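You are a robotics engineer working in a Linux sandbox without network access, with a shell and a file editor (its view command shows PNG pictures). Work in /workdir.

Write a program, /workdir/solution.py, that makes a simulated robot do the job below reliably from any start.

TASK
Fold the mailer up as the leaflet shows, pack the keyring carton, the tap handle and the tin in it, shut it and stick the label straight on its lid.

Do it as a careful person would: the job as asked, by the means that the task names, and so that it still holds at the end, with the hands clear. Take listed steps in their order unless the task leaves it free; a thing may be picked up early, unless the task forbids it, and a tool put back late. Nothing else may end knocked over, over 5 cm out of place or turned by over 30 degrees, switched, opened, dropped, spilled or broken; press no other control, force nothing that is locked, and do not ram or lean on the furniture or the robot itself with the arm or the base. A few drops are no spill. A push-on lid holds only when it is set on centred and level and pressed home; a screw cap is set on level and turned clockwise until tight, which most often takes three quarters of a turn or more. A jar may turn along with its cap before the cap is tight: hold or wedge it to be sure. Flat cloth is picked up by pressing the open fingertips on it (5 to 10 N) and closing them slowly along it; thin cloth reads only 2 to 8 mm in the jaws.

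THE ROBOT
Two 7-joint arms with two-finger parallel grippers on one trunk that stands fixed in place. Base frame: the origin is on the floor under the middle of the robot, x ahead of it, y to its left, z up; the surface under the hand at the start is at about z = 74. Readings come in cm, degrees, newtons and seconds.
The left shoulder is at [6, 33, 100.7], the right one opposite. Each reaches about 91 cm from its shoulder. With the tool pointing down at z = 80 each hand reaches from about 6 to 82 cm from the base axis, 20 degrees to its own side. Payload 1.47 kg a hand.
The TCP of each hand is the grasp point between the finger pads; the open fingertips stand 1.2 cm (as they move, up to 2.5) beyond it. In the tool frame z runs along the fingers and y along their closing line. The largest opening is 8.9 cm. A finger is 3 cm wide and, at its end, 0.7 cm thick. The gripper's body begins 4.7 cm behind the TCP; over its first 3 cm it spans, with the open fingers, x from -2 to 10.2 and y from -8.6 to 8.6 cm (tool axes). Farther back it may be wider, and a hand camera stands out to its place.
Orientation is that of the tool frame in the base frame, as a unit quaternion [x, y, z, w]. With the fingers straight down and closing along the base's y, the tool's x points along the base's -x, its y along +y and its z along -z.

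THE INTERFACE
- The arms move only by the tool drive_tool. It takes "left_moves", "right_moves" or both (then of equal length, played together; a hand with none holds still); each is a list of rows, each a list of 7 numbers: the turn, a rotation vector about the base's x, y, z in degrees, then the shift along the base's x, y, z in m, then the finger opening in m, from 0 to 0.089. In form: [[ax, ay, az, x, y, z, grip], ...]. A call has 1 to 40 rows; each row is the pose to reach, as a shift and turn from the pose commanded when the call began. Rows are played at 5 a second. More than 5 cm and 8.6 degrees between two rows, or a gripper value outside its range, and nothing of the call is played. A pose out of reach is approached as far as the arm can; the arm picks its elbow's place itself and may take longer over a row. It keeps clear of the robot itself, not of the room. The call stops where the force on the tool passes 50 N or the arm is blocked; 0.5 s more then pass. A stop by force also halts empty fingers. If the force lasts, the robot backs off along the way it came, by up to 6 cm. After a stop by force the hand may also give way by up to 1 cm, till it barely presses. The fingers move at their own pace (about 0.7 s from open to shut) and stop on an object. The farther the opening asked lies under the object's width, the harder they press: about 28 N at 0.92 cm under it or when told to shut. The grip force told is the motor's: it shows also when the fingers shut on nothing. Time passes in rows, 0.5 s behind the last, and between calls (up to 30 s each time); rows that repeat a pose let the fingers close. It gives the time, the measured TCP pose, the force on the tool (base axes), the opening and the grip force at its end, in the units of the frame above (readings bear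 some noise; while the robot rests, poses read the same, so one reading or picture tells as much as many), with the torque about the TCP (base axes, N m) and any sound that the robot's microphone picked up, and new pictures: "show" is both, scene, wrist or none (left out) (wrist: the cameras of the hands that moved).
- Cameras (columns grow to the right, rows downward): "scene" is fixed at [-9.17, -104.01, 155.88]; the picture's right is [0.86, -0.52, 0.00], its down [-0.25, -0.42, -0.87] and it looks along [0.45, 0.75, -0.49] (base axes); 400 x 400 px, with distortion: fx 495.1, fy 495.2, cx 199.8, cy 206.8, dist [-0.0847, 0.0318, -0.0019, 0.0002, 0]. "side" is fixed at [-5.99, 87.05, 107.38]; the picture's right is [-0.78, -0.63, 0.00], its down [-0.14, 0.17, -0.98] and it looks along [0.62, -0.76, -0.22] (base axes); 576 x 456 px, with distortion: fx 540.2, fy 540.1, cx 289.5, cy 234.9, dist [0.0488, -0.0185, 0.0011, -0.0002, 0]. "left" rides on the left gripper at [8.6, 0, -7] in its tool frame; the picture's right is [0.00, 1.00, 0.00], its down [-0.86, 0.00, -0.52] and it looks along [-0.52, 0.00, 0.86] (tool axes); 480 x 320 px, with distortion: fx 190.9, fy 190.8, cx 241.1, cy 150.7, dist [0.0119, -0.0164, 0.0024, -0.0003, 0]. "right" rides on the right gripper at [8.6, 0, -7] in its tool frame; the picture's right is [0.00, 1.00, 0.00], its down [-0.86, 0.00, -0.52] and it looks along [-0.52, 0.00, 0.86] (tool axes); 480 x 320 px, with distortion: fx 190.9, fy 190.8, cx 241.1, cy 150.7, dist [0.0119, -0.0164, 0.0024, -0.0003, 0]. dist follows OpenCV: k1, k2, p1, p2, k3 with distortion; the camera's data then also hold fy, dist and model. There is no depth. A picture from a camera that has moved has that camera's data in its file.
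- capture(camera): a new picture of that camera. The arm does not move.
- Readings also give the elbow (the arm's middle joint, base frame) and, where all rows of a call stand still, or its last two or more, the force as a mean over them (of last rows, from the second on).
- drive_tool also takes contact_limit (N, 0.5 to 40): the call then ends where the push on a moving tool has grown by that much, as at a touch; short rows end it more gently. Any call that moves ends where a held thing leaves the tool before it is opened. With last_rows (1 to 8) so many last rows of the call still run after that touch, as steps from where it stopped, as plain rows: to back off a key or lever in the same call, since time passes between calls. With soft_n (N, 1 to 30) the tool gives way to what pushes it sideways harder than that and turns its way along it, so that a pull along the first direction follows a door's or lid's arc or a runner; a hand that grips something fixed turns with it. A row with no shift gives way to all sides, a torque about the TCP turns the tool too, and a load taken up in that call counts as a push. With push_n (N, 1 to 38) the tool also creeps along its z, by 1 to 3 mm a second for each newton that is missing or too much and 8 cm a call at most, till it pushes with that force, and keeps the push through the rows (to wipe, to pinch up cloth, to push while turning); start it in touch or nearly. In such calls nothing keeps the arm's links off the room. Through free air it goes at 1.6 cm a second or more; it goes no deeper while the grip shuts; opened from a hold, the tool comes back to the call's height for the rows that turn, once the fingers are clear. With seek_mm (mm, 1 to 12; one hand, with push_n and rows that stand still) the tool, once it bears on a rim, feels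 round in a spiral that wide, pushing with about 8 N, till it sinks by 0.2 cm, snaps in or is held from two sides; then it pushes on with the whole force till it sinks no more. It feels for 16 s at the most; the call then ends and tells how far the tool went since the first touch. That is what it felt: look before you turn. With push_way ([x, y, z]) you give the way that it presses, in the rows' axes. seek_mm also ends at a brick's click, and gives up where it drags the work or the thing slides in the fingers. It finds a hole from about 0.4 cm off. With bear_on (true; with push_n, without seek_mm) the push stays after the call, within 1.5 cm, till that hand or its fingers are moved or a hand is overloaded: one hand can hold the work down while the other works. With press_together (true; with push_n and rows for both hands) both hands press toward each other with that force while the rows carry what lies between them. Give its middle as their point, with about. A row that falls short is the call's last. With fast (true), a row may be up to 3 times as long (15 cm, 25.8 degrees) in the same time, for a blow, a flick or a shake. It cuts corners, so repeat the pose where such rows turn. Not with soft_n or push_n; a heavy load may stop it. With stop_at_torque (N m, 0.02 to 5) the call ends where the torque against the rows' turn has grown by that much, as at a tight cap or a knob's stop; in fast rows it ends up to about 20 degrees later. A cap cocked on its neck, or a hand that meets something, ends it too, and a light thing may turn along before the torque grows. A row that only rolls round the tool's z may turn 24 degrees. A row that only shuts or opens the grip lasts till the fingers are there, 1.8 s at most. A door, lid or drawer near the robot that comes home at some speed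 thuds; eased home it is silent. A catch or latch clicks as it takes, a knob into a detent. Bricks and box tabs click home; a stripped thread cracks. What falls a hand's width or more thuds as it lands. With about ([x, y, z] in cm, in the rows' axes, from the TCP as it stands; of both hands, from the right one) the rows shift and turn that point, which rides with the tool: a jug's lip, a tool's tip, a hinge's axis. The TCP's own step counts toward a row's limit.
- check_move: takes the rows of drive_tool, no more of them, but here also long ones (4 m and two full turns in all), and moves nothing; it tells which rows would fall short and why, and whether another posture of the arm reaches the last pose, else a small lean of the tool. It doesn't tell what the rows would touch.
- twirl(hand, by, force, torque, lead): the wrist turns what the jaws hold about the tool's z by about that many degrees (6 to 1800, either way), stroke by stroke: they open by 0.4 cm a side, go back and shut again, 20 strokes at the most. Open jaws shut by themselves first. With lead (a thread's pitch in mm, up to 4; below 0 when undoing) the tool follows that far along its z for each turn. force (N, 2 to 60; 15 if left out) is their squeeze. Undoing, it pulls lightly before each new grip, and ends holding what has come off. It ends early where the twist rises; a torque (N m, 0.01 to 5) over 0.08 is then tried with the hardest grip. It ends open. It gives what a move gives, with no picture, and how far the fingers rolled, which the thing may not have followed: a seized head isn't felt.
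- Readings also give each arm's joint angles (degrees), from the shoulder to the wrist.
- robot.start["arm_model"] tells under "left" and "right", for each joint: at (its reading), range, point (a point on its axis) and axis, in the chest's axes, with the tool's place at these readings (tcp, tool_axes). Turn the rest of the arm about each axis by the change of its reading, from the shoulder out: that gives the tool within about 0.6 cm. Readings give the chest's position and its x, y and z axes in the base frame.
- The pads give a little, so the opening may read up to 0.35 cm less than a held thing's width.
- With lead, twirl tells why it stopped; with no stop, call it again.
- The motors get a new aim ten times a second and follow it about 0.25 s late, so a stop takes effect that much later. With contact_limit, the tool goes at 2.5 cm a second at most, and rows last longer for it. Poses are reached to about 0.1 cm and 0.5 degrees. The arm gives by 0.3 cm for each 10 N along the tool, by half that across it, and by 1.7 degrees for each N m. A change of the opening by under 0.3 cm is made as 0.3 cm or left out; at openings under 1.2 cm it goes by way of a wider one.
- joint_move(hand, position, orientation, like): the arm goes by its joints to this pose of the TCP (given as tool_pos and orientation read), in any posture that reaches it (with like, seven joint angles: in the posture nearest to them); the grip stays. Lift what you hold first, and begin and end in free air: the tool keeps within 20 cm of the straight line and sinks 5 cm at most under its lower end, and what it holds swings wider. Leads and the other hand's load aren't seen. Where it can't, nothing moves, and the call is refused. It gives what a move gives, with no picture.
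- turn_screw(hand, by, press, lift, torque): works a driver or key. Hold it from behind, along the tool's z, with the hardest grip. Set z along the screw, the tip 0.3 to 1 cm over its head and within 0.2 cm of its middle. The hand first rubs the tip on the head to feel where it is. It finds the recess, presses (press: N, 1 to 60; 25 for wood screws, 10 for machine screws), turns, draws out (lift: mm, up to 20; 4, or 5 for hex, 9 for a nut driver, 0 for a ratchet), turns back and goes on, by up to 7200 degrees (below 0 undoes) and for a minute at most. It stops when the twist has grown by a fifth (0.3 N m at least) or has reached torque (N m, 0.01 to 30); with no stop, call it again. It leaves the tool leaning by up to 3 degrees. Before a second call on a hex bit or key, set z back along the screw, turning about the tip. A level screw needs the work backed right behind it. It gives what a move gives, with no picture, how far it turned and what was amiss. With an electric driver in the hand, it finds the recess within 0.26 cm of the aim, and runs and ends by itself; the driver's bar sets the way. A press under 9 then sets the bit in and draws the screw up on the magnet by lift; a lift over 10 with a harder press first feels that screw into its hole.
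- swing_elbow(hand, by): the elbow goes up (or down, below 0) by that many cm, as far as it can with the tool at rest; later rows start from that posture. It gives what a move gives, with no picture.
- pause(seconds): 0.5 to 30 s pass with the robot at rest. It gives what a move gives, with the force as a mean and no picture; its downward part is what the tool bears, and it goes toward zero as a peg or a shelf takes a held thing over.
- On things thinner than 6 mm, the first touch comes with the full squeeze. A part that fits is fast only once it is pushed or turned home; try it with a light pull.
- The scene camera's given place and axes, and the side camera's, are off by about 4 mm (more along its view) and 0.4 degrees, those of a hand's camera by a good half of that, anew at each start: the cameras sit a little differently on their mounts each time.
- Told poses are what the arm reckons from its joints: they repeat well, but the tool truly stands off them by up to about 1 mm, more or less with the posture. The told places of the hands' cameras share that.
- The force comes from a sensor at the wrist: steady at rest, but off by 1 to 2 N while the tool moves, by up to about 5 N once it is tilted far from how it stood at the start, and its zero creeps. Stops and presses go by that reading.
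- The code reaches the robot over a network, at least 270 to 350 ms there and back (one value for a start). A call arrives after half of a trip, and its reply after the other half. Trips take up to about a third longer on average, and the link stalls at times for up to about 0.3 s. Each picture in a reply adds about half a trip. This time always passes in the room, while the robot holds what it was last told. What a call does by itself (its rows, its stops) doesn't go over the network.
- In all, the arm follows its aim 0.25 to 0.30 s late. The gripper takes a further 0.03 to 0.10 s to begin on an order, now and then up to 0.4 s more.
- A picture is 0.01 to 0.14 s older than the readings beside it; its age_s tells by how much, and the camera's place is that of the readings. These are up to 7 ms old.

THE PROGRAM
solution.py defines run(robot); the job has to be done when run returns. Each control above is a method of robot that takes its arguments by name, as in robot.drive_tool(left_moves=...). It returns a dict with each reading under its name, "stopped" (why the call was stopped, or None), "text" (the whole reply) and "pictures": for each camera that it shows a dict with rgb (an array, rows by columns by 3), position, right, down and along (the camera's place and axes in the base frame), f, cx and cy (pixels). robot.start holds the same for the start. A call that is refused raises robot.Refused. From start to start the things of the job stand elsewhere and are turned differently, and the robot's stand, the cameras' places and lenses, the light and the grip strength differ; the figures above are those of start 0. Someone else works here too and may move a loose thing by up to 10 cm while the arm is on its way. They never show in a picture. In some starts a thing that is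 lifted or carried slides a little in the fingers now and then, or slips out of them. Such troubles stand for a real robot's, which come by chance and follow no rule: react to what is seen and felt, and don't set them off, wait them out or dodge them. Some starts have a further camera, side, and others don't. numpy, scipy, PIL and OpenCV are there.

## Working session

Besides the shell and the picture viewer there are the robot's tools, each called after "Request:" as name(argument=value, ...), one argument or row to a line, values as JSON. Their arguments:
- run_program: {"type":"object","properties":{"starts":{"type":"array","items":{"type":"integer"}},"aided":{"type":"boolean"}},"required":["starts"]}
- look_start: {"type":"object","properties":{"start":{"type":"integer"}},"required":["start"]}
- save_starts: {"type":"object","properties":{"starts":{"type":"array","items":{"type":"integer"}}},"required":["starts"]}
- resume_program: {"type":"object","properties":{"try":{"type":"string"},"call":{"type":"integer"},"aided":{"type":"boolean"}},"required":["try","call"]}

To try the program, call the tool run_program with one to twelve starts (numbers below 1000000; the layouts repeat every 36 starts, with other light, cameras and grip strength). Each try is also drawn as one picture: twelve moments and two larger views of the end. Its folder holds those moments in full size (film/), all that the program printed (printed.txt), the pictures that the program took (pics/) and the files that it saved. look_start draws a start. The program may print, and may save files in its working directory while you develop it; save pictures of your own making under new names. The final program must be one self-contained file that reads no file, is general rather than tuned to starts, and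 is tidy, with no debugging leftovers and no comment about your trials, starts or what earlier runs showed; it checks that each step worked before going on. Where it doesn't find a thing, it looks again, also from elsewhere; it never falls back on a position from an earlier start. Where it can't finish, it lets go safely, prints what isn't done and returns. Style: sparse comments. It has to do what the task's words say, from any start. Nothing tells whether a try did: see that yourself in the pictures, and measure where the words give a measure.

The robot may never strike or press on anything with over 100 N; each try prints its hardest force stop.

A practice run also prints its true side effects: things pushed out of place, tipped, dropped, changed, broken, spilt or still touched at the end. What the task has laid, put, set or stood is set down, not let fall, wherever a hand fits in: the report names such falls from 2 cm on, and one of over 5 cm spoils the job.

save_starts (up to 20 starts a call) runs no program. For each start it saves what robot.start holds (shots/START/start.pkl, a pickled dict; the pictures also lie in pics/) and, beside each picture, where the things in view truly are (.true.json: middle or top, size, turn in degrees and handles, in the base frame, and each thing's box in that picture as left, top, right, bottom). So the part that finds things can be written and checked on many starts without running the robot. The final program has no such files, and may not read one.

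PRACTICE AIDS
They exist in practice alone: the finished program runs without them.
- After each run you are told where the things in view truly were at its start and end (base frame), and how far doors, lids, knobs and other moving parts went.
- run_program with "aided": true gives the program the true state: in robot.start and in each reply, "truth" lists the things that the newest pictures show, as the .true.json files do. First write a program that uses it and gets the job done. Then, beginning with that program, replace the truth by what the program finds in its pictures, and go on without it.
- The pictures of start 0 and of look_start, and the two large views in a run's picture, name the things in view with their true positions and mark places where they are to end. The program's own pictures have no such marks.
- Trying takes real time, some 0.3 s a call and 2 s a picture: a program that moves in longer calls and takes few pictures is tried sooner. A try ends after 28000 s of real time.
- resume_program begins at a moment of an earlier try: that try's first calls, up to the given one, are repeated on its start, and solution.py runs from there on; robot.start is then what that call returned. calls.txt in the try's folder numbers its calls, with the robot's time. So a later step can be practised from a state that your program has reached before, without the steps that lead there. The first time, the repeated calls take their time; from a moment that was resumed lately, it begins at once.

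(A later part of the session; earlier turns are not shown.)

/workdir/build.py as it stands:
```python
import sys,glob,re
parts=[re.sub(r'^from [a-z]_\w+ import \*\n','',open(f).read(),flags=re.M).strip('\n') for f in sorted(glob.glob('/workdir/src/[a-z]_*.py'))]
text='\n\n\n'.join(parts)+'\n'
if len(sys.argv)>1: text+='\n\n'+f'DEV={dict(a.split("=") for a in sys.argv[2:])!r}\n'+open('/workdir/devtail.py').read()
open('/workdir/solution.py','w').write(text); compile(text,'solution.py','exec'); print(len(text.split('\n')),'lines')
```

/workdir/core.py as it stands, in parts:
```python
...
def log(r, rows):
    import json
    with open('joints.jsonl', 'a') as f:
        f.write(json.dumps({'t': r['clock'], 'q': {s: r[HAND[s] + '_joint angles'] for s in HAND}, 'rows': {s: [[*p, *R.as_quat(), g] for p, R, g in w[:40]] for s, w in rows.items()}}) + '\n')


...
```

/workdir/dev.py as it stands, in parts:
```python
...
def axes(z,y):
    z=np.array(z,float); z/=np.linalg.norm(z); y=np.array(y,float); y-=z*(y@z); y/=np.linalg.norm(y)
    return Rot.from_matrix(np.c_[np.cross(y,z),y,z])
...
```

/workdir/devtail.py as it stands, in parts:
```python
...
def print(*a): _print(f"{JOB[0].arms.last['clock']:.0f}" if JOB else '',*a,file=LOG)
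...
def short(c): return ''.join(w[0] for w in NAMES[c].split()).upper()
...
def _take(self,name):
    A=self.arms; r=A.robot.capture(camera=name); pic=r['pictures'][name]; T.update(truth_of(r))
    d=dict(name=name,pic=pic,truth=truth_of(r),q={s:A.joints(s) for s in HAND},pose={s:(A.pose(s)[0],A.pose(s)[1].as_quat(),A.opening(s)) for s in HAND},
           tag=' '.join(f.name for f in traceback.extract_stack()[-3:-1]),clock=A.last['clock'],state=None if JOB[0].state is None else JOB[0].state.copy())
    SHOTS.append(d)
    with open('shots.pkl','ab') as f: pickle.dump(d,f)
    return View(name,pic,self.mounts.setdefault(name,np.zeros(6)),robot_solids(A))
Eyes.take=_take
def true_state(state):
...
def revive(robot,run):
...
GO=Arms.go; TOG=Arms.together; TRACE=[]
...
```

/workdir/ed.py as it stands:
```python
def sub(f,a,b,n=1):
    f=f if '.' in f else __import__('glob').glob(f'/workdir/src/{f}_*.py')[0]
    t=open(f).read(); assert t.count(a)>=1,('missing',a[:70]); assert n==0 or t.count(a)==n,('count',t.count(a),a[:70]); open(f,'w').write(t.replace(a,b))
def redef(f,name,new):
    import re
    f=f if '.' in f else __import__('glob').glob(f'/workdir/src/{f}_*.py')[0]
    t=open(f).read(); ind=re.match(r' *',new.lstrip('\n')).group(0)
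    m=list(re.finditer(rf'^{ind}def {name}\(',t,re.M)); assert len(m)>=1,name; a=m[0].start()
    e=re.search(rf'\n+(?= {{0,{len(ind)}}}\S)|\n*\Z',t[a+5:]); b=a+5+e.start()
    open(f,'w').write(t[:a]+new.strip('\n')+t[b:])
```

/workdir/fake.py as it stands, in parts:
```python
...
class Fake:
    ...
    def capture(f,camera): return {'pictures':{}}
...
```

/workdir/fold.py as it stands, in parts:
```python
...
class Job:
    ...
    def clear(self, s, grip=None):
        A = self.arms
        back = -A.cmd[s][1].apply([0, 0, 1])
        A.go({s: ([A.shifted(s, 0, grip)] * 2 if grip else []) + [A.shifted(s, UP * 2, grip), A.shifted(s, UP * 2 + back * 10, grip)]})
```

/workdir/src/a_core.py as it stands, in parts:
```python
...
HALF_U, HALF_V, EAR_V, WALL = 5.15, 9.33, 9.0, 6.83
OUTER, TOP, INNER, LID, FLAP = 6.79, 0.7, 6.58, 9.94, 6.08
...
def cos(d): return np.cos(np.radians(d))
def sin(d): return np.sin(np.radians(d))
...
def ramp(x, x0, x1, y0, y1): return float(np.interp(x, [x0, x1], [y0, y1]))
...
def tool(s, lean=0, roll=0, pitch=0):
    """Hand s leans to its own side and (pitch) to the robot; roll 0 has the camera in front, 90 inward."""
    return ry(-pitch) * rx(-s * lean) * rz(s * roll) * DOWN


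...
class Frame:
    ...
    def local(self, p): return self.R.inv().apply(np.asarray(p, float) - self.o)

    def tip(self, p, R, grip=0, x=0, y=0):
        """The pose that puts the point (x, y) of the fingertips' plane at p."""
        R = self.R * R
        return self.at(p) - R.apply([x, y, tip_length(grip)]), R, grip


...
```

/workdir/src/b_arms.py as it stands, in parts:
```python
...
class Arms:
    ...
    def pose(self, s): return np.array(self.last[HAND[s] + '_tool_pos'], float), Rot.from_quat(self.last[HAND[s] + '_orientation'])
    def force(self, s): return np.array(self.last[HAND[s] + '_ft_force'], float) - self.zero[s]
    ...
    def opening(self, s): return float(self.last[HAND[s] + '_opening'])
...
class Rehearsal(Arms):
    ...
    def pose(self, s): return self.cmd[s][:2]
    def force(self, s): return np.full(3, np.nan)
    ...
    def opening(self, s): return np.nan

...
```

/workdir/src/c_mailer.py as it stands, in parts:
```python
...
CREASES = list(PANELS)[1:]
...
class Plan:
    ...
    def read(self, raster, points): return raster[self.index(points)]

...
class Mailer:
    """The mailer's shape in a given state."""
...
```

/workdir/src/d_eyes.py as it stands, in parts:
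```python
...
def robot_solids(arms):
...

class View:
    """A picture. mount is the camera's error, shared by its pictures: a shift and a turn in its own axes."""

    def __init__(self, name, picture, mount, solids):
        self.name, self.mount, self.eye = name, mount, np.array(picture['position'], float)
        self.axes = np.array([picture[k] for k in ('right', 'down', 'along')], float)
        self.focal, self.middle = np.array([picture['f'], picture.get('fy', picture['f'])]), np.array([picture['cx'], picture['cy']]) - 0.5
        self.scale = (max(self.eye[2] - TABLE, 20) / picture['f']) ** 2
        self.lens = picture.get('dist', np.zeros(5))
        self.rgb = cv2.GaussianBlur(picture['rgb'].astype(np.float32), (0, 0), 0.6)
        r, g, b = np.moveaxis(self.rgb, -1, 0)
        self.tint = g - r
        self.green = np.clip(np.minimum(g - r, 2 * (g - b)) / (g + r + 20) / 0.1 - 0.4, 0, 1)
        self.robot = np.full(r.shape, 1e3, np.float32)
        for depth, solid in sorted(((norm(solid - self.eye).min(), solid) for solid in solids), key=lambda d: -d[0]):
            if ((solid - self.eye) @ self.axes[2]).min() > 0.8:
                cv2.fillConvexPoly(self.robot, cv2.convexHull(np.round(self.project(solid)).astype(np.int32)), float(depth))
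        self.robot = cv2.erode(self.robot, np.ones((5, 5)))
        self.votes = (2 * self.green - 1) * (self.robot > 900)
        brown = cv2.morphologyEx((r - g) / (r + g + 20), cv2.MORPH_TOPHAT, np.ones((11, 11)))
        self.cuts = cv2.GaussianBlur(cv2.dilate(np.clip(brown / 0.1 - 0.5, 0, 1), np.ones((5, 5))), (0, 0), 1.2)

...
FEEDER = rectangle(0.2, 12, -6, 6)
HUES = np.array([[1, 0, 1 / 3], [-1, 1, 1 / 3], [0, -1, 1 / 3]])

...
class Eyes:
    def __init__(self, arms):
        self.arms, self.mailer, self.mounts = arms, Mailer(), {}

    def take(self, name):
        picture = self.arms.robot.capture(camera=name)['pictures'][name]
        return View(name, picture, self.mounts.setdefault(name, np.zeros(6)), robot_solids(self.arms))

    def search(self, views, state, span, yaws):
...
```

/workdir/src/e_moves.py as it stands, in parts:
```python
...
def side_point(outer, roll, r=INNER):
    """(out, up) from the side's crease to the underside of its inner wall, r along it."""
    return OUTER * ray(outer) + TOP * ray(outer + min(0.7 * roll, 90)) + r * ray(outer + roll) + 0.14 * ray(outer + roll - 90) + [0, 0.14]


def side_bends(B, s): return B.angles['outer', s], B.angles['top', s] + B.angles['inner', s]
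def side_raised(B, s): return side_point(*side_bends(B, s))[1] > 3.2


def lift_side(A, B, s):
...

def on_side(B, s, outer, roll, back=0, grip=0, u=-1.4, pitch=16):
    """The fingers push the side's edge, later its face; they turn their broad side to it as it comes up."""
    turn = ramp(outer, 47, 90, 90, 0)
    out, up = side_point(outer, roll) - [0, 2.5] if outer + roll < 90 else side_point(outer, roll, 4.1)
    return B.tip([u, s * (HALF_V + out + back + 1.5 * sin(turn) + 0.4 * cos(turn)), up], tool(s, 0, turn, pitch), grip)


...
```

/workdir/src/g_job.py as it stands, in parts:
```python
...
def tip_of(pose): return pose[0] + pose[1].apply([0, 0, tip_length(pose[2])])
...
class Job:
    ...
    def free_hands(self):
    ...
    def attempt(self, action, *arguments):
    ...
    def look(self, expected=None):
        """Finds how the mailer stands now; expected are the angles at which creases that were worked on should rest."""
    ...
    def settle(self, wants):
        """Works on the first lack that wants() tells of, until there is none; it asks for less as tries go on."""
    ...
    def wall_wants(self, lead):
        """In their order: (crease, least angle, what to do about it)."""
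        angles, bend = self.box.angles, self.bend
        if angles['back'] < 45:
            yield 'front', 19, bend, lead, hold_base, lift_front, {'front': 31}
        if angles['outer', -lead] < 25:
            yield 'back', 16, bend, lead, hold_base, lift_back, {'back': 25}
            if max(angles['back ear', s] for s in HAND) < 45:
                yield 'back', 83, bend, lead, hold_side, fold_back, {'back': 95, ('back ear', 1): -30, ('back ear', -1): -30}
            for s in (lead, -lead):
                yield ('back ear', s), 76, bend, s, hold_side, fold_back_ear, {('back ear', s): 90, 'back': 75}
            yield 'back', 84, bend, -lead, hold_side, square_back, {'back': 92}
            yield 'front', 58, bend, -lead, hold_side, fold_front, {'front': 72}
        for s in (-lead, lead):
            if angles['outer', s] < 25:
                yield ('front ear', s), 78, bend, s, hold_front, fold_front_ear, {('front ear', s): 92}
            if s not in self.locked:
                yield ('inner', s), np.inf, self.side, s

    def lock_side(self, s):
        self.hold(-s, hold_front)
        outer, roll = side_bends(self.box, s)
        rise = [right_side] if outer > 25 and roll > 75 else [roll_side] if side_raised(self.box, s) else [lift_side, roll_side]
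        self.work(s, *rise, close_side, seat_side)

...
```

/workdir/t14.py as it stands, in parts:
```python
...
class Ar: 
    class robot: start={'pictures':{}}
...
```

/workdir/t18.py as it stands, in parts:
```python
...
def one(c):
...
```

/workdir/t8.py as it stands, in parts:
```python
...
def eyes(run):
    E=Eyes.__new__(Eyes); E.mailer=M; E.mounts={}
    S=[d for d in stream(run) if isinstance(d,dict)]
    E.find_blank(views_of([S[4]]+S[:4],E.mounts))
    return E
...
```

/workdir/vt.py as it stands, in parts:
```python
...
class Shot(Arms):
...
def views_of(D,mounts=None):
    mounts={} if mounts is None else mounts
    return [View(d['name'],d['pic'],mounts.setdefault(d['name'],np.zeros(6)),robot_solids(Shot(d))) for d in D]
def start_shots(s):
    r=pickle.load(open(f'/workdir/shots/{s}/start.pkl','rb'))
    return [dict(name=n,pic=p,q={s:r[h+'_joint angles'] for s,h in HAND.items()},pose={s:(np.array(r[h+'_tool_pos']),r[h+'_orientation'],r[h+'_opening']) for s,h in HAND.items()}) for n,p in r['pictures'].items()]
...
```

```bash
cd /workdir && cat > r196.py <<'EOF'
job=revive(robot,'070_start196')
job.attempt(job.held_work if 0 else job.work,1,lift_side,roll_side)
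job.look({('outer', 1): 50, ('top', 1): 55, ('inner', 1): 48})
EOF
python3 - <<'EOF'
import re
s=open('/workdir/r196.py').read()
s='''job=revive(robot,'070_start196')
import builtins
def go(self,s,way,*a,**k):
    who=sys._getframe(1).f_code.co_name
    if who in ('lift_side','roll_side') and len(way)>1:
        for w in way:
            r=GO(self,s,[w],*a,**k); T.clear(); job.eyes.take('left'); job.eyes.take('right'); job.eyes.take('scene'); st,known=true_state(job.state); B=job.box
            p,R=self.pose(s)
            print(who,'tip',np.round(B.local(tip_of((p,R,self.opening(s)))),1).tolist(),'g%.1f'%self.opening(s),'F',np.round(B.R.inv().apply(self.force(s)),1).tolist(),[f'{short(c)}{st[3+k]:.0f}' for k,c in enumerate(CREASES) if c in known and c in (('outer',1),('top',1),('inner',1),'back','front',('back ear',1),('front ear',1))],np.round(st[:3]-job.state[:3],1).tolist(),T.get('mailer',{}).get('tilt'))
        return r
    return GO(self,s,way,*a,**k)
Arms.go=go
job.attempt(job.work,1,lift_side,roll_side)
job.look({('outer', 1): 50, ('top', 1): 55, ('inner', 1): 48})
'''
open('/workdir/r196.py','w').write(s)
EOF
python3 build.py dev look=0 items=0 resume=r196.py; cat src/b_arms.py | sed -n 1,140p
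```

```text
2004 lines
from a_core import *


class Arms:
    def __init__(self, robot):
        self.robot, self.last, self.loaded = robot, robot.start, False
        self.chains = {s: Chain(s, robot.start['arm_model'][HAND[s]], robot.start['chest position']) for s in HAND}
        self.cmd = {s: (*self.pose(s), min(8.9, self.opening(s))) for s in HAND}
        self.heard, self.zero = '', {s: 0 for s in HAND}

    def pose(self, s): return np.array(self.last[HAND[s] + '_tool_pos'], float), Rot.from_quat(self.last[HAND[s] + '_orientation'])
    def force(self, s): return np.array(self.last[HAND[s] + '_ft_force'], float) - self.zero[s]
    def tare(self, s): self.zero[s] += self.force(s)
    def opening(self, s): return float(self.last[HAND[s] + '_opening'])
    def joints(self, s): return np.array([self.last[HAND[s] + '_joint angles']], float)
    def sync(self, s): self.cmd[s] = (*self.pose(s), self.cmd[s][2])

    def shifted(self, s, d, grip=None):
        p, R, g = self.cmd[s]
        return p + d, R, g if grip is None else grip

    def rows(self, way, s, step, turn):
        return [row for a, b in zip([self.cmd[s], *way], way) for row in between(a, b, step, turn)]

    def send(self, rows, **options):
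        """Plays as many of the hands' rows as go in one call. Returns how far it came, and whether that was short."""
        moves = {HAND[s] + '_moves': [[*np.degrees((R * self.cmd[s][1].inv()).as_rotvec()).tolist(), *((p - self.cmd[s][0]) / 100).tolist(),
                                       float(np.clip(g / 100, 0, 0.089))] for p, R, g in way[:40]] for s, way in rows.items()}
        self.last = self.robot.drive_tool(**moves, **options)
        stopped, text = self.last['stopped'], self.last['text']
        self.heard += ' '.join(re.findall('heard: (.*)', text))
        cut = re.search(r'(?:stopped in|out of reach.*?) row (\d+)', stopped or text)
        for s, way in rows.items():
            done = min(int(cut.group(1)) if cut else 40, len(way))
            self.cmd[s] = way[done - 1]
        for s in HAND if stopped else rows if cut or 'push_n' in options else ():
            self.sync(s)
        return done, bool(stopped or cut)

    def go(self, s, way, step=4.5, turn=8.4, dwell=0, **options):
        """Drives hand s through [(position, rotation, opening), ...]; False where it ended at the touch asked for."""
        rows = self.rows(way, s, step, turn) + [way[-1]] * dwell
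        while rows:
            other = self.cmd[-s]
            done, short = self.send({s: rows}, **options)
            aim, rows, stopped = rows[done - 1], rows[done:], self.last['stopped']
            if stopped:
                if 'as much as was asked' in stopped:
                    return False
                if 'blocked' in stopped:
                    self.chains[s].shunned.append(self.joints(s))
                if self.loaded or 'left the tool' not in stopped:
                    raise Trouble(stopped)
                if norm(other[0] - self.cmd[-s][0]) > 0.1:
                    self.go(-s, [other])
                rows = [aim, *rows]
            elif short and (norm(self.cmd[s][0] - aim[0]) > 1 or (self.cmd[s][1] * aim[1].inv()).magnitude() > 0.1):
                self.chains[s].shunned.append(self.joints(s))
                raise Trouble(f'the {HAND[s]} arm fell short')
            if short:
                rows = self.rows(rows, s, step, turn)
        return True

    def together(self, rows, **options):
        """Drives the hands through their rows in step."""
        for k in range(0, max(map(len, rows.values())), 40):
            if self.send({s: way[k:] for s, way in rows.items()}, **options)[1]:
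                raise Trouble(self.last['stopped'] or 'an arm fell short')

    def room(self, s, way):
        chain = self.chains[s]
        return chain.follow(chain.postures(way[0]), way).max(initial=-90)

    def lead_in(self, s, way):
        """The better of the two straight ways to the way's first pose, and the room that the arm keeps through both."""
        leads = rolling(self.cmd[s], way[0])
        rooms = [self.chains[s].follow(self.joints(s), lead + way)[0] for lead in leads]
        pick = int(rooms[0] + 3 < min(rooms[1], 10))
        return leads[pick], rooms[pick]

    def change_posture(self, s, pose, joints):
        with suppress(Trouble):
            self.go(s, [self.shifted(s, UP * max(TABLE + 31 - self.cmd[s][0][2], 0), pose[2])])
        with suppress(self.robot.Refused):
            self.last = self.robot.joint_move(hand=HAND[s], position=pose[0].tolist(), orientation=pose[1].as_quat().tolist(),
                                              like=joints.tolist())
            wanted, reached = self.chains[s].place(np.r_[[joints], self.joints(s)])[2][:, 3, 2]
            if wanted < reached - 1.5:
                self.last = self.robot.swing_elbow(hand=HAND[s], by=float(wanted - reached))
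            self.sync(s)

    def prepare(self, s, way, park):
        """Brings the hand, which is in free air, to the way's first pose, in a posture from which the arm can follow the rest.

        The posture is changed, where that is needed, at park.
        """
        if norm(self.pose(s)[0] - self.cmd[s][0]) > 0.25:
            self.sync(s)  # a push leaves the robot's aim off the measured pose
        chain, there = self.chains[s], (park, *way[0][1:])
        lead, room = self.lead_in(s, way)
        if room < 6:
            postures = chain.postures(there)
            rooms = chain.follow(postures, between(there, way[0]) + way)
            merits = np.minimum(rooms, 16) - 0.02 * np.abs(postures - self.joints(s)).sum(1)
            for _ in range(4):
                hopeful = np.flatnonzero(rooms > room + 3)
                if room >= 6 or not len(hopeful):
                    break
                best = hopeful[merits[hopeful].argmax()]
                rooms[np.abs(postures - postures[best]).max(1) < 15] = -np.inf
                self.change_posture(s, there, postures[best])
                lead, room = self.lead_in(s, way)
        self.go(s, lead)


class Rehearsal(Arms):
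    """Stands in for the arms and only notes the poses asked of one hand."""

    def __init__(self, arms, s):
        self.cmd, self.s, self.loaded, self.way = dict(arms.cmd), s, False, []

    def pose(self, s): return self.cmd[s][:2]
    def force(self, s): return np.full(3, np.nan)
    def tare(self, s): pass
    def opening(self, s): return np.nan

    def go(self, s, way, **_):
        if s == self.s:
            self.cmd[s] = self.cmd[s] if self.way else way[0]
            self.way += self.rows(way, s, 4.5, 8.4)
        self.cmd[s] = way[-1]
        return True

    def together(self, rows, **_):
        for s, way in rows.items():
            self.go(s, way[::3] + way[-1:])


def away_from(pose):
    p, R, grip = backed(pose, 6)
```

Request:
save_starts(
  starts=[400,401,402,403,404,405,406,407,408,409,410,411,412,413,414,415,416,417,418,419],
)

```text
shots/400: start.pkl, pics/000_scene.true.json, pics/000_right.true.json, pics/000_left.true.json, pics/000_side.true.json
shots/401: start.pkl, pics/000_scene.true.json, pics/000_right.true.json, pics/000_left.true.json, pics/000_side.true.json
shots/402: start.pkl, pics/000_scene.true.json, pics/000_right.true.json, pics/000_left.true.json, pics/000_side.true.json
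shots/403: start.pkl, pics/000_scene.true.json, pics/000_right.true.json, pics/000_left.true.json, pics/000_side.true.json
shots/404: start.pkl, pics/000_scene.true.json, pics/000_right.true.json, pics/000_left.true.json, pics/000_side.true.json
shots/405: start.pkl, pics/000_scene.true.json, pics/000_right.true.json, pics/000_left.true.json, pics/000_side.true.json
shots/406: start.pkl, pics/000_scene.true.json, pics/000_right.true.json, pics/000_left.true.json, pics/000_side.true.json
shots/407: start.pkl, pics/000_scene.true.json, pics/000_right.true.json, pics/000_left.true.json, pics/000_side.true.json
shots/408: start.pkl, pics/000_scene.true.json, pics/000_right.true.json, pics/000_left.true.json, pics/000_side.true.json
shots/409: start.pkl, pics/000_scene.true.json, pics/000_right.true.json, pics/000_left.true.json, pics/000_side.true.json
shots/410: start.pkl, pics/000_scene.true.json, pics/000_right.true.json, pics/000_left.true.json, pics/000_side.true.json
shots/411: start.pkl, pics/000_scene.true.json, pics/000_right.true.json, pics/000_left.true.json, pics/000_side.true.json
shots/412: start.pkl, pics/000_scene.true.json, pics/000_right.true.json, pics/000_left.true.json, pics/000_side.true.json
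shots/413: start.pkl, pics/000_scene.true.json, pics/000_right.true.json, pics/000_left.true.json, pics/000_side.true.json
shots/414: start.pkl, pics/000_scene.true.json, pics/000_right.true.json, pics/000_left.true.json, pics/000_side.true.json
shots/415: start.pkl, pics/000_scene.true.json, pics/000_right.true.json, pics/000_left.true.json, pics/000_side.true.json
shots/416: start.pkl, pics/000_scene.true.json, pics/000_right.true.json, pics/000_left.true.json, pics/000_side.true.json
shots/417: start.pkl, pics/000_scene.true.json, pics/000_right.true.json, pics/000_left.true.json, pics/000_side.true.json
shots/418: start.pkl, pics/000_scene.true.json, pics/000_right.true.json, pics/000_left.true.json, pics/000_side.true.json
shots/419: start.pkl, pics/000_scene.true.json, pics/000_right.true.json, pics/000_left.true.json, pics/000_side.true.json
```

Request:
resume_program(
  try="runs/070_start196",
  call=293,
  aided=true,
)

```text
start 196: the program ran to its end; ended at 714 s after 132 calls; force stops 1, the hardest at 50 N; side effects: so box front is still touched; picture: runs/072_start196/film.png
truly, at the start (base frame, cm): mailer middle [50.2, 0.1, 74.1], turned -47.0 degrees; keyring carton middle [73.6, 27.9, 74.8], turned 82.0 degrees; mailer inside top [50.5, 0.4, 74.3], turned -47.0 degrees; tap handle middle [57.6, 43.0, 74.9], turned -43.0 degrees; tin middle [44.3, 34.0, 74.9], turned 143.0 degrees; label middle [40.6, -26.4, 81.6], turned -106.0 degrees; mailer left lid wing middle [55.3, 19.5, 74.1], turned to 0.0 degrees (shut 90.0, open 0.0); mailer front wall middle [44.0, -5.7, 74.1], turned to 0.0 degrees (shut 90.0, open 0.0); mailer left inner wall middle [36.5, 14.9, 74.1], turned to -0.0 degrees (shut 90.0, open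 0.0); mailer left back ear middle [48.7, 14.1, 74.1], turned to 0.0 degrees (shut 90.0, open 0.0); mailer left wall top middle [39.0, 12.2, 74.1], turned to -0.0 degrees (shut 90.0, open 0.0); mailer left front ear middle [36.4, 2.7, 74.1], turned to -0.0 degrees (shut 90.0, open 0.0); mailer left outer wall middle [41.6, 9.5, 74.1], turned to -0.0 degrees (shut 90.0, open 0.0); mailer right front ear middle [51.7, -13.8, 74.1], turned to -0.0 degrees (shut 90.0, open 0.0); label feeder middle [46.5, -28.1, 77.7], turned -106.0 degrees; mailer right outer wall middle [58.9, -9.2, 74.1], turned to -0.0 degrees (shut 90.0, open 0.0)
truly, at the end (base frame, cm): mailer middle [47.4, 18.9, 74.1], turned -97.0 degrees; keyring carton middle [66.7, 43.4, 74.8], turned 81.0 degrees; mailer inside top [47.7, 18.8, 74.3], turned -97.0 degrees; tap handle middle [49.8, 52.6, 74.9], turned -42.0 degrees; tin middle [39.6, 48.0, 74.9], turned 143.0 degrees; label middle [40.6, -26.4, 81.6], turned -106.0 degrees; mailer front wall middle [42.2, 19.5, 77.5], turned to 89.7 degrees (shut 90.0, open 0.0); mailer right front ear middle [43.4, 10.3, 77.4], turned to 89.5 degrees (shut 90.0, open 0.0); mailer right wall top middle [46.3, 9.9, 80.9], turned to 93.5 degrees (shut 90.0, open 0.0); mailer right inner wall middle [46.3, 10.3, 77.6], turned to 85.9 degrees (shut 90.0, open 0.0); mailer right outer wall middle [46.2, 9.6, 77.6], turned to 89.6 degrees (shut 90.0, open 0.0); mailer right back ear middle [49.1, 9.6, 77.4], turned to 89.5 degrees (shut 90.0, open 0.0); mailer back wall middle [52.5, 18.3, 77.6], turned to 90.1 degrees (shut 90.0, open 0.0); mailer lid middle [52.4, 18.3, 85.9], turned to 0.5 degrees (shut 90.0, open 0.0); mailer right lid wing middle [51.1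, 7.6, 85.9], turned to 0.6 degrees (shut 90.0, open 0.0); mailer left front ear middle [45.6, 28.2, 77.4], turned to 89.3 degrees (shut 90.0, open 0.0)
truly, parts that move: mailer left lid wing turns from 90 (shut) to 0 (open) degrees: 0 at the start, 0 to 6 on the way, 1 at the end; mailer front wall turns from 90 (shut) to 0 (open) degrees: 0 at the start, 0 to 129.6 on the way, 89.7 at the end; mailer left inner wall turns from 90 (shut) to 0 (open) degrees: -0 at the start, -0 to 20.7 on the way, 6.8 at the end; mailer left back ear turns from 90 (shut) to 0 (open) degrees: 0 at the start, -73.2 to 165.6 on the way, 90.9 at the end; mailer left wall top turns from 90 (shut) to 0 (open) degrees: -0 at the start, -0.8 to 94.2 on the way, 50.4 at the end; mailer left front ear turns from 90 (shut) to 0 (open) degrees: -0 at the start, -0 to 167.6 on the way, 89.3 at the end; mailer left outer wall turns from 90 (shut) to 0 (open) degrees: -0 at the start, -0 to 36.1 on the way, 31.7 at the end; mailer right front ear turns from 90 (shut) to 0 (open) degrees: -0 at the start, -0 to 172 on the way, 89.5 at the end
713 LOOK @47.4,18.8,353 q0.76 LOW=12? LWT=48? LIW=44?
```

```bash
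cd /workdir; cat runs/072_start196/log.txt | cut -c1-170
```

```text
625 lift_side tip [-0.3, 24.6, 1.1] g3.6 F [0.7, 6.3, 0.3] ['FW90', 'BW90', 'LWT4', 'LIW4'] [-0.2, -0.3, 0.0] 0
628 lift_side tip [-0.3, 24.5, 1.9] g3.6 F [1.1, 4.9, 0.4] ['FW90', 'BW90', 'LWT6', 'LIW6'] [-0.2, -0.3, 0.0] 0
630 lift_side tip [-0.3, 24.2, 2.7] g3.6 F [0.7, 4.9, 0.6] ['FW90', 'BW90', 'LWT9', 'LIW9'] [-0.2, -0.2, 0.0] 0
633 lift_side tip [-0.3, 23.7, 4.1] g3.6 F [0.4, 3.9, 0.8] ['FW90', 'BW90', 'LWT12', 'LIW12'] [-0.2, -0.2, 0.0] 0
636 lift_side tip [-0.3, 22.8, 5.8] g3.6 F [0.3, 3.5, 0.8] ['FW90', 'BW90', 'LWT18', 'LIW15'] [-0.2, -0.2, 0.0] 0
639 lift_side tip [-0.4, 21.5, 7.6] g3.6 F [0.5, 1.7, 0.1] ['FW90', 'BW90', 'LWT25', 'LIW14'] [-0.2, -0.2, 0.0] 0
642 lift_side tip [-0.1, 21.2, 6.7] g3.6 F [0.5, 1.6, 0.7] ['FW89', 'BW90', 'LOW18', 'LWT28', 'LIW12'] [-0.1, -0.2, -0.1] 0
644 lift_side tip [-0.2, 21.1, 6.7] g3.6 F [-0.4, 1.7, 0.5] ['FW89', 'BW90', 'LOW18', 'LWT28', 'LIW12'] [-0.1, -0.2, -0.1] 0
647 lift_side tip [-0.3, 21.0, 6.7] g3.6 F [0.0, 1.6, 0.8] ['FW89', 'BW90', 'LOW15', 'LWT34', 'LIW13'] [-0.1, -0.2, -0.1] 0
649 lift_side tip [-0.5, 19.3, 7.5] g3.6 F [0.4, 1.4, -0.1] ['FW90', 'LOW19', 'LWT42', 'LIW13'] [-0.2, -0.2, 0.2] 0
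652 lift_side tip [-1.3, 16.8, 9.1] g2.5 F [0.5, 1.2, 0.4] ['FW91', 'LOW29', 'LWT52', 'LIW11'] [-0.2, -0.1, 0.6] 1
655 roll_side tip [-1.5, 14.6, 10.2] g0.0 F [0.6, 1.2, 0.5] ['FW91', 'LOW36', 'LWT60', 'LIW11'] [-0.3, -0.1, 0.3] 1
658 roll_side tip [-1.4, 12.7, 10.7] g0.0 F [0.2, 0.9, 0.1] ['FW90', 'LWT65', 'LIW10', 'LFE89'] [-0.3, -0.1, 0.0] 1
661 roll_side tip [-1.5, 10.5, 10.9] g0.0 F [0.2, 0.8, 0.8] ['FW90', 'LWT69', 'LIW9', 'LFE89'] [-0.3, -0.1, 0.0] 1
664 roll_side tip [-1.2, 8.2, 10.8] g0.0 F [0.3, 0.5, 0.4] ['FW90', 'LWT72', 'LIW9', 'LFE89'] [-0.3, -0.1, 0.0] 0
667 roll_side tip [-1.1, 6.3, 10.5] g0.0 F [-0.5, 0.5, 0.8] ['FW90', 'LWT74', 'LIW9'] [-0.3, -0.1, 0.0] 0
670 roll_side tip [-1.1, 5.8, 10.0] g0.0 F [0.0, 0.5, 0.5] ['FW90', 'LWT77', 'LIW9', 'LFE89'] [-0.3, -0.1, 0.0] 0
673 roll_side tip [-1.0, 5.3, 9.3] g0.0 F [0.1, 0.5, 0.7] ['FW90', 'LWT83', 'LIW9', 'LFE89'] [-0.3, -0.1, 0.0] 0
675 roll_side tip [-1.0, 4.9, 8.6] g0.0 F [-0.0, 0.4, 0.7] ['FW90', 'LWT88', 'LIW9', 'LFE89'] [-0.3, -0.1, 0.0] 0
678 roll_side tip [-1.0, 4.7, 7.8] g0.0 F [0.2, 0.4, 0.7] ['FW90', 'LWT94', 'LIW9', 'LFE89'] [-0.3, -0.1, 0.0] 0
681 roll_side tip [-1.0, 4.6, 7.3] g0.0 F [-0.0, 2.0, 5.5] ['FW90', 'LWT87', 'LIW21', 'LFE90', 'LBE91'] [-0.3, -0.1, 0.0] 0
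684 roll_side tip [-0.6, 4.3, 7.8] g0.0 F [-0.1, -0.0, -0.3] ['FW90', 'LFE89', 'LBE91'] [-0.3, -0.1, 0.0] 0
687 roll_side tip [-0.6, 5.1, 7.9] g1.5 F [-0.0, 0.1, -0.2] ['FW90', 'LIW7', 'LFE89', 'LBE91'] [-0.3, -0.1, 0.0] 0
690 roll_side tip [-0.6, 5.7, 7.8] g3.0 F [-0.3, 0.3, -0.3] ['FW90', 'LIW7', 'LFE89', 'LBE91'] [-0.2, -0.1, 0.0] 0
693 roll_side tip [-0.7, 6.5, 7.8] g4.5 F [-0.1, -0.0, -0.1] ['FW90', 'LIW7', 'LFE89', 'LBE91'] [-0.2, -0.1, 0.0] 0
696 roll_side tip [-0.6, 7.3, 7.9] g6.0 F [-0.1, 0.1, -0.2] ['FW90', 'LWT53', 'LIW7', 'LFE89', 'LBE91'] [-0.2, -0.1, 0.0] 0
699 roll_side tip [-0.6, 7.8, 7.8] g7.2 F [-0.3, 0.2, 0.0] ['FW90', 'LWT53', 'LIW7', 'LFE89', 'LBE91'] [-0.2, -0.1, 0.0] 0
702 roll_side tip [-0.6, 8.0, 5.3] g7.2 F [-0.2, 0.1, -0.1] ['FW90', 'LOW32', 'LWT50', 'LIW7', 'LFE89', 'LBE91'] [-0.2, -0.1, -0.0] 0
704 roll_side tip [-0.6, 8.0, 5.3] g7.2 F [-0.2, -0.1, 0.0] ['FW90', 'LOW32', 'LWT50', 'LIW7', 'LFE89', 'LBE91'] [-0.2, -0.2, -0.1] 0
707 roll_side tip [-0.6, 7.4, 5.1] g6.0 F [-0.2, 0.5, -0.2] ['FW90', 'LOW32', 'LIW7', 'LFE89', 'LBE91'] [-0.2, -0.1, -0.0] 0
713 LOOK @47.4,18.8,353 q0.76 LOW=12? LWT=48? LIW=44?
```

```bash
cd /workdir
python3 - <<'EOF'
from ed import *
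sub('e','''def on_side(B, s, outer, roll, back=0, grip=0, u=-1.4, pitch=16):
    """The fingers push the side's edge, later its face; they turn their broad side to it as it comes up."""
    turn = ramp(outer, 47, 90, 90, 0)
    out, up = side_point(outer, roll) - [0, 2.5] if outer + roll < 90 else side_point(outer, roll, 4.1)
    return B.tip([u, s * (HALF_V + out + back + 1.5 * sin(turn) + 0.4 * cos(turn)), up], tool(s, 0, turn, pitch), grip)
''','''def on_side(B, s, outer, roll, back=0, grip=0, u=-1.4, pitch=16, depth=2.5):
    """The fingers reach that deep past the side's edge and push it, later the face. Near the edge they turn their broad side to it."""
    turn = 90 if depth > 2.5 else ramp(outer, 47, 90, 90, 0)
    out, up = side_point(outer, roll) - [0, depth] if outer + roll < 90 else side_point(outer, roll, INNER - depth)
    return B.tip([u, s * (HALF_V + out + back + 1.5 * sin(turn) + 0.4 * cos(turn)), up], tool(s, 0, turn, pitch), grip)


def stand_side(A, B, s):
    """Pushes close to the outer wall's top, for where its crease is so stiff that a higher push only bends the next one."""
    outer, roll = side_bends(B, s)
    def at(a, back=0): return on_side(B, s, a, roll, back, depth=np.clip(side_point(outer, roll)[1] - 0.9, 2.6, 5.4))
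    A.go(s, [at(outer, 2)] + [at(a) for a in np.linspace(outer, 90, 12)], step=1.2, dwell=8)
    A.go(s, [at(a) for a in (80, 70, 60, 50)] + [at(45, 2)])
''')
sub('e','''def side_raised(B, s): return side_point(*side_bends(B, s))[1] > 3.2
''','''def side_raised(B, s): return side_point(*side_bends(B, s))[1] > 3.2
def side_rolled(B, s): return min(np.subtract(side_bends(B, s), (25, 75))) > 0
''')
sub('g','''            if s not in self.locked:
''','''            if side_raised(self.box, s) and not side_rolled(self.box, s):
                yield ('outer', s), 38, bend, s, hold_front, stand_side, {('outer', s): 50}
            if s not in self.locked:
''')
sub('g','''        outer, roll = side_bends(self.box, s)
        rise = [right_side] if outer > 25 and roll > 75 else''','''        rise = [right_side] if side_rolled(self.box, s) else''')
sub('d','''class View:
    """A picture. mount is the camera's error, shared by its pictures: a shift and a turn in its own axes."""

    def __init__(self, name, picture, mount, solids):''','''def colour_cast(rgb):
    """How many pixels show the green card, and the gains that give it its true hue."""
    smooth = cv2.blur(rgb.astype(np.float32), (5, 5)) + 1
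    r, g, b = np.moveaxis(np.log(smooth), -1, 0)
    card = cv2.erode(((2 * g - r - b > 0.4) & (g > np.maximum(r, b) + 0.05) & (g > 3.5)).astype(np.uint8), np.ones((9, 9))) > 0
    if card.sum() < 300:
        return 0, 1
    return card.sum(), (CARD_HUE / np.median(smooth[card] / smooth[card][:, 1:2], 0)).astype(np.float32)


class View:
    """A picture. mount is the camera's error, shared by its pictures: a shift and a turn in its own axes."""

    def __init__(self, name, picture, mount, gains, solids):''')
sub('d',"picture['rgb'].astype(np.float32), (0, 0), 0.6)","picture['rgb'].astype(np.float32) * gains, (0, 0), 0.6)")
sub('d',"HUES = np.array(","CARD_HUE = np.array([0.67, 1, 0.74])\nHUES = np.array(")
sub('d','''self.mounts = arms, Mailer(), {}

    def take(self, name):
        picture = self.arms.robot.capture(camera=name)['pictures'][name]
        return View(name, picture, self.mounts.setdefault(name, np.zeros(6)), robot_solids(self.arms))
''','''self.mounts, self.casts = arms, Mailer(), {}, {}

    def take(self, name):
        return self.view(name, self.arms.robot.capture(camera=name)['pictures'][name])

    def view(self, name, picture):
        self.casts[name] = max(colour_cast(picture['rgb']), self.casts.get(name, (0, 1)), key=lambda cast: cast[0])
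        return View(name, picture, self.mounts.setdefault(name, np.zeros(6)), self.casts[name][1], robot_solids(self.arms))
''')
sub('devtail.py',"return View(name,pic,self.mounts.setdefault(name,np.zeros(6)),robot_solids(A))","return self.view(name,pic)")
sub('vt.py',"return [View(d['name'],d['pic'],mounts.setdefault(d['name'],np.zeros(6)),robot_solids(Shot(d))) for d in D]","""out=[]; casts=mounts.setdefault('casts',{})
    for d in D:
        E=Eyes(Shot(d)); E.mounts,E.casts=mounts,casts; out.append(E.view(d['name'],d['pic']))
    return out""")
EOF
grep -n "^INNER\|INNER =" src/*.py; cat > r196.py <<'EOF'
job=revive(robot,'070_start196')
job.settle(partial(job.wall_wants,1))
job.free_hands(); print('done')
EOF
python3 build.py dev look=0 items=0 resume=r196.py snap=stand_side
cat > t25.py <<'EOF'
from vt import *
import os
G=[]
for s in sorted(map(int,os.listdir('shots'))):
    for d in start_shots(s):
        n,g=colour_cast(d['pic']['rgb']); G.append((s,d['name'],n,*(np.ones(3)*g)[[0,2]]))
a=np.array([g[2:] for g in G]); print(len(a),'none',(a[:,0]==0).sum()); a=a[a[:,0]>0]
print(np.percentile(a[:,1:],[0,2,10,50,90,98,100],axis=0).T)
for g in G:
    if max(abs(g[3]-1),abs(g[4]-1))>0.1: print(g[:3],np.round(g[3:],2))
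EOF
python3 t25.py; cat t18.py; ls t*.py | xargs grep -l "track(" 
```

```text
2028 lines
224 none 1
[[0.86 0.92 0.95 0.98 1.03 1.05 1.17]
 [0.88 0.93 0.95 1.   1.06 1.08 1.11]]
(15, 'scene', np.int64(5265)) [1.17 0.88]
(33, 'right', np.int64(17811)) [0.86 1.04]
(34, 'side', np.int64(7717)) [1.11 0.92]
(410, 'scene', np.int64(5904)) [0.91 1.11]
"""bench of find_item: true score and best false score"""
from t17 import *
import lay
def cases():
    out=[]
    for run in sorted(os.path.basename(p) for p in glob.glob('/workdir/runs/06[05]_start*')):
        try: edge=edge_of(run)
        except Exception: continue
        D=[d for d in stream(run) if isinstance(d,dict) and d['name'] in ('left','right')]
        S=[d for d in D if 'survey' in d['tag']]; L=[d for d in D if 'lookouts' in d['tag'] and d['name']=='left']
        st=next(d['state'] for d in D if d['state'] is not None)
        for d in [S[0],S[2]]+L[:8]:
            out.append((run,edge,d,st if d['state'] is None else d['state']))
    return out
if not os.path.exists('/tmp/cases.pkl'): pickle.dump(cases(),open('/tmp/cases.pkl','wb'))
C=pickle.load(open('/tmp/cases.pkl','rb'))
def one(c):
    run,edge,d,st=c; v=views_of([d])[0]; out=[]
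    for item in ITEMS:
        t=d['truth'].get(item.name)
        if not t: continue
        p=np.array(t['centre'])
        if norm(p[:2]-st[:2])<11 or not v.shows(p+np.array([[3,3,0],[-3,3,0],[3,-3,0],[-3,-3,0]])).all(): continue
        far='survey' in d['tag']
        plan=Plan((edge,-65),(55,130),0.4) if far else around(p,15,0.25)
        if not far and norm(v.eye[:2]-p[:2])>22: continue
        sc,F=E_.find_item(item,v,plan,edge,st,Frame((50,-90),0)); ok=norm(F.o[:2]-p[:2])<1.6
        G,found=E_.fit_item(item,v,F)
        out.append((item.name,far,ok,sc,found,run,int(d['clock']),norm(G.o[:2]-p[:2]),abs(wrap(G.yaw-t['yaw'],item.period or 1))))
    return out
if __name__=='__main__':
    from multiprocessing import Pool
    cv2.setNumThreads(1)
    R=sum(Pool(2).map(one,C),[])
    for item in ITEMS:
        for far in (1,0):
            r=[x for x in R if x[0]==item.name and x[1]==far]; g=[x for x in r if x[2]]
            print(item.name,'far' if far else 'near',len(r),'score',np.percentile([x[3] for x in g],[0,5,25,50]),'found',np.percentile([x[4] for x in g],[0,5,50]),'err',np.percentile([x[7] for x in g],[50,100]),np.percentile([x[8] for x in g],[50,100]),'wrong',[(x[5][2:],x[6],round(x[3],2)) for x in r if not x[2]])
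t10.py
t9.py
```

```bash
cd /workdir && grep -n "INNER" src/c_mailer.py | head -3; cat t9.py; cat t17.py | head -30
```

```text
from t8 import *
NAMES={'front':'FW','back':'BW','lid':'L','flap':'TF'}
for s in HAND:
    for k,n in (('outer','OW'),('top','WT'),('inner','IW'),('front ear','FE'),('back ear','BE'),('wing','LW')): NAMES[k,s]='LR'[s<0]+n
for run in sys.argv[1].split(','):
    E=eyes(run); L=looks(run); state=None
    for k,(D,before,exp,true,known,used) in enumerate(L):
        if len(sys.argv)>2 and not int(sys.argv[2])<=k<=int(sys.argv[3]): continue
        V=views_of([d for d in D if d['name'] in ('left','right') and 'look' in d['tag']][-2:],E.mounts)
        if state is None: state=before
        t0=time.time(); st=E.track(V,state,exp)
        if st is None: print(k,'LOST',E.found); state=true; continue
        state=st
        out=[f"{NAMES[c]}={st[SLOT[c]]:.0f}"+('?' if c not in known else f"({true[SLOT[c]]:.0f})") for c in CREASES if c in exp or abs(st[SLOT[c]]-true[SLOT[c]])>5]
        print(k,'%.1fs f%.2f'%(time.time()-t0,E.found),'%.1f,%.1f,%.1f'%tuple(wrap(st[:3]-true[:3]))+('' if 'pose' in known else '?'),*out)
"""item finder on all logged seek/survey pictures: t17.py RUNS..."""
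from t14 import *
import os
def jobs(run):
    f=open(f'/workdir/runs/{run}/jobs.pkl','rb'); out=[]
    while True:
        try: out.append(pickle.load(f))
        except EOFError: return out
def edge_of(run):
    return float([l for l in open(f'/workdir/runs/{run}/log.txt') if 'GOAL' in l][0].split('edge')[1])
if __name__=='__main__':
    run='065_start13'; D=[d for d in stream(run) if isinstance(d,dict) and d['name']=='left']; ims=[]
    for t in (48,62):
        d=min(D,key=lambda d:abs(d['clock']-t)); v=views_of([d])[0]; plan=around(np.array([78,8.]),15,0.25)
        pts=plan.points(TABLE+1.1); off,shown=E_.unlike_table(v,pts,edge_of(run),0.25); print(np.exp(E_.table_colour(v,edge_of(run)))-10, lookup(v.rgb,v.project(np.array([[78,8,75.7],[70,0,74],[70,15,74]]))),off[60,60])
        odd=np.clip(np.maximum(norm(off[..., :2] * [1.5, 1]) / 0.12, np.maximum(off[..., 2] / 0.2, -off[..., 2] / 0.5)) - 0.4, 0, 1)
        for im in (lookup(v.rgb,v.project(pts)),np.dstack([odd*255]*3),np.dstack([shown*255]*3)): ims.append(cv2.resize(np.clip(im,0,255).astype(np.uint8),None,fx=2,fy=2))
    sheet(ims,6)
```

Request:
resume_program(
  try="runs/070_start196",
  call=293,
  aided=true,
)

```text
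start 196: the program ran to its end; ended at 740 s after 66 calls; force stops 0; side effects: none; picture: runs/073_start196/film.png
truly, at the start (base frame, cm): mailer middle [50.2, 0.1, 74.1], turned -47.0 degrees; keyring carton middle [73.6, 27.9, 74.8], turned 82.0 degrees; mailer inside top [50.5, 0.4, 74.3], turned -47.0 degrees; tap handle middle [57.6, 43.0, 74.9], turned -43.0 degrees; tin middle [44.3, 34.0, 74.9], turned 143.0 degrees; label middle [40.6, -26.4, 81.6], turned -106.0 degrees; mailer left lid wing middle [55.3, 19.5, 74.1], turned to 0.0 degrees (shut 90.0, open 0.0); mailer front wall middle [44.0, -5.7, 74.1], turned to 0.0 degrees (shut 90.0, open 0.0); mailer left inner wall middle [36.5, 14.9, 74.1], turned to -0.0 degrees (shut 90.0, open 0.0); mailer left back ear middle [48.7, 14.1, 74.1], turned to 0.0 degrees (shut 90.0, open 0.0); mailer left wall top middle [39.0, 12.2, 74.1], turned to -0.0 degrees (shut 90.0, open 0.0); mailer left front ear middle [36.4, 2.7, 74.1], turned to -0.0 degrees (shut 90.0, open 0.0); mailer left outer wall middle [41.6, 9.5, 74.1], turned to -0.0 degrees (shut 90.0, open 0.0); mailer right front ear middle [51.7, -13.8, 74.1], turned to -0.0 degrees (shut 90.0, open 0.0); label feeder middle [46.5, -28.1, 77.7], turned -106.0 degrees; mailer right outer wall middle [58.9, -9.2, 74.1], turned to -0.0 degrees (shut 90.0, open 0.0)
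truly, at the end (base frame, cm): mailer middle [47.4, 18.8, 74.1], turned -97.0 degrees; keyring carton middle [66.7, 43.4, 74.8], turned 81.0 degrees; mailer inside top [47.8, 18.8, 74.3], turned -97.0 degrees; tap handle middle [49.8, 52.6, 74.9], turned -42.0 degrees; tin middle [39.6, 48.0, 74.9], turned 143.0 degrees; label middle [40.6, -26.4, 81.6], turned -106.0 degrees; mailer left lid wing middle [53.7, 28.8, 85.9], turned to 0.9 degrees (shut 90.0, open 0.0); mailer right lid wing middle [51.1, 7.6, 85.9], turned to 0.6 degrees (shut 90.0, open 0.0); mailer left wall top middle [48.5, 27.8, 80.9], turned to 93.9 degrees (shut 90.0, open 0.0); mailer right wall top middle [46.3, 9.9, 80.9], turned to 93.4 degrees (shut 90.0, open 0.0); mailer tuck flap middle [52.3, 18.2, 94.0], turned to 0.0 degrees (shut 90.0, open 0.0); mailer left outer wall middle [48.5, 28.1, 77.6], turned to 89.6 degrees (shut 90.0, open 0.0); mailer right outer wall middle [46.2, 9.6, 77.6], turned to 89.6 degrees (shut 90.0, open 0.0); mailer left inner wall middle [48.4, 27.4, 77.6], turned to 85.5 degrees (shut 90.0, open 0.0); mailer right inner wall middle [46.3, 10.3, 77.6], turned to 86.0 degrees (shut 90.0, open 0.0); mailer lid middle [52.4, 18.2, 85.9], turned to 0.5 degrees (shut 90.0, open 0.0)
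truly, parts that move: mailer left lid wing turns from 90 (shut) to 0 (open) degrees: 0 at the start, 0 to 1 on the way, 0.9 at the end; mailer front wall turns from 90 (shut) to 0 (open) degrees: 0 at the start, 0 to 90.6 on the way, 89.8 at the end; mailer left inner wall turns from 90 (shut) to 0 (open) degrees: -0 at the start, -0.1 to 109.4 on the way, 85.5 at the end; mailer left back ear turns from 90 (shut) to 0 (open) degrees: 0 at the start, 0 to 91.1 on the way, 89.5 at the end; mailer left wall top turns from 90 (shut) to 0 (open) degrees: -0 at the start, -0.2 to 99.1 on the way, 93.9 at the end; mailer left front ear turns from 90 (shut) to 0 (open) degrees: -0 at the start, -0 to 91 on the way, 89.5 at the end; mailer left outer wall turns from 90 (shut) to 0 (open) degrees: -0 at the start, -0 to 90.4 on the way, 89.6 at the end; mailer right front ear turns from 90 (shut) to 0 (open) degrees: -0 at the start, -0 to 89.5 on the way, 89.5 at the end
739 done
```

```bash
cd /workdir; cat runs/073_start196/log.txt | cut -c1-220; grep -n "INNER" src/*.py | head -2
```

```text
635   lift_side L 0,0,0 -1,0,4 -1,6,5 1,6,0 1,6,0 1,6,0 0,1,0 0,1,0 1,1,1
645   roll_side L -1,0,0 0,0,0 0,0,0 0,0,0
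649 Trouble: the side is not between the fingers
650   close_side L 0,0,0 0,0,0 1,2,0g0.3
660 LOOK @47.3,19.0,353 q0.90 LOW=25(16) LWT=6(34) LIW=7(-0)
670   hold_front R 0,0,0g0.3 -1,-2,5g0.3
670 LOOK @47.2,18.8,353 q0.76 FW=89 LOW=23(16)
689   stand_side L 0,1,1 [LOW73 LWT63] [LOW73 LWT63] 0,0,0 [LOW37 LWT35 LIW1] [LOW37 LWT35 LIW1]
692 LOOK @47.3,18.8,353 q0.76 LOW=37?
715   roll_side L 0,0,0 0,1,0 0,0,1 -1,0,1 0,0,2
724   close_side L 0,1,3 0,0,8g2.1 1,3,6g0.9 0,0,0
728   seat_side L 0,0,0 -10,1,24* 0,0,0
731 LOOK @47.3,18.7,353 q0.80 BW=92
739 done
src/a_core.py:23:OUTER, TOP, INNER, LID, FLAP = 6.79, 0.7, 6.58, 9.94, 6.08
src/e_moves.py:153:def side_point(outer, roll, r=INNER):
```

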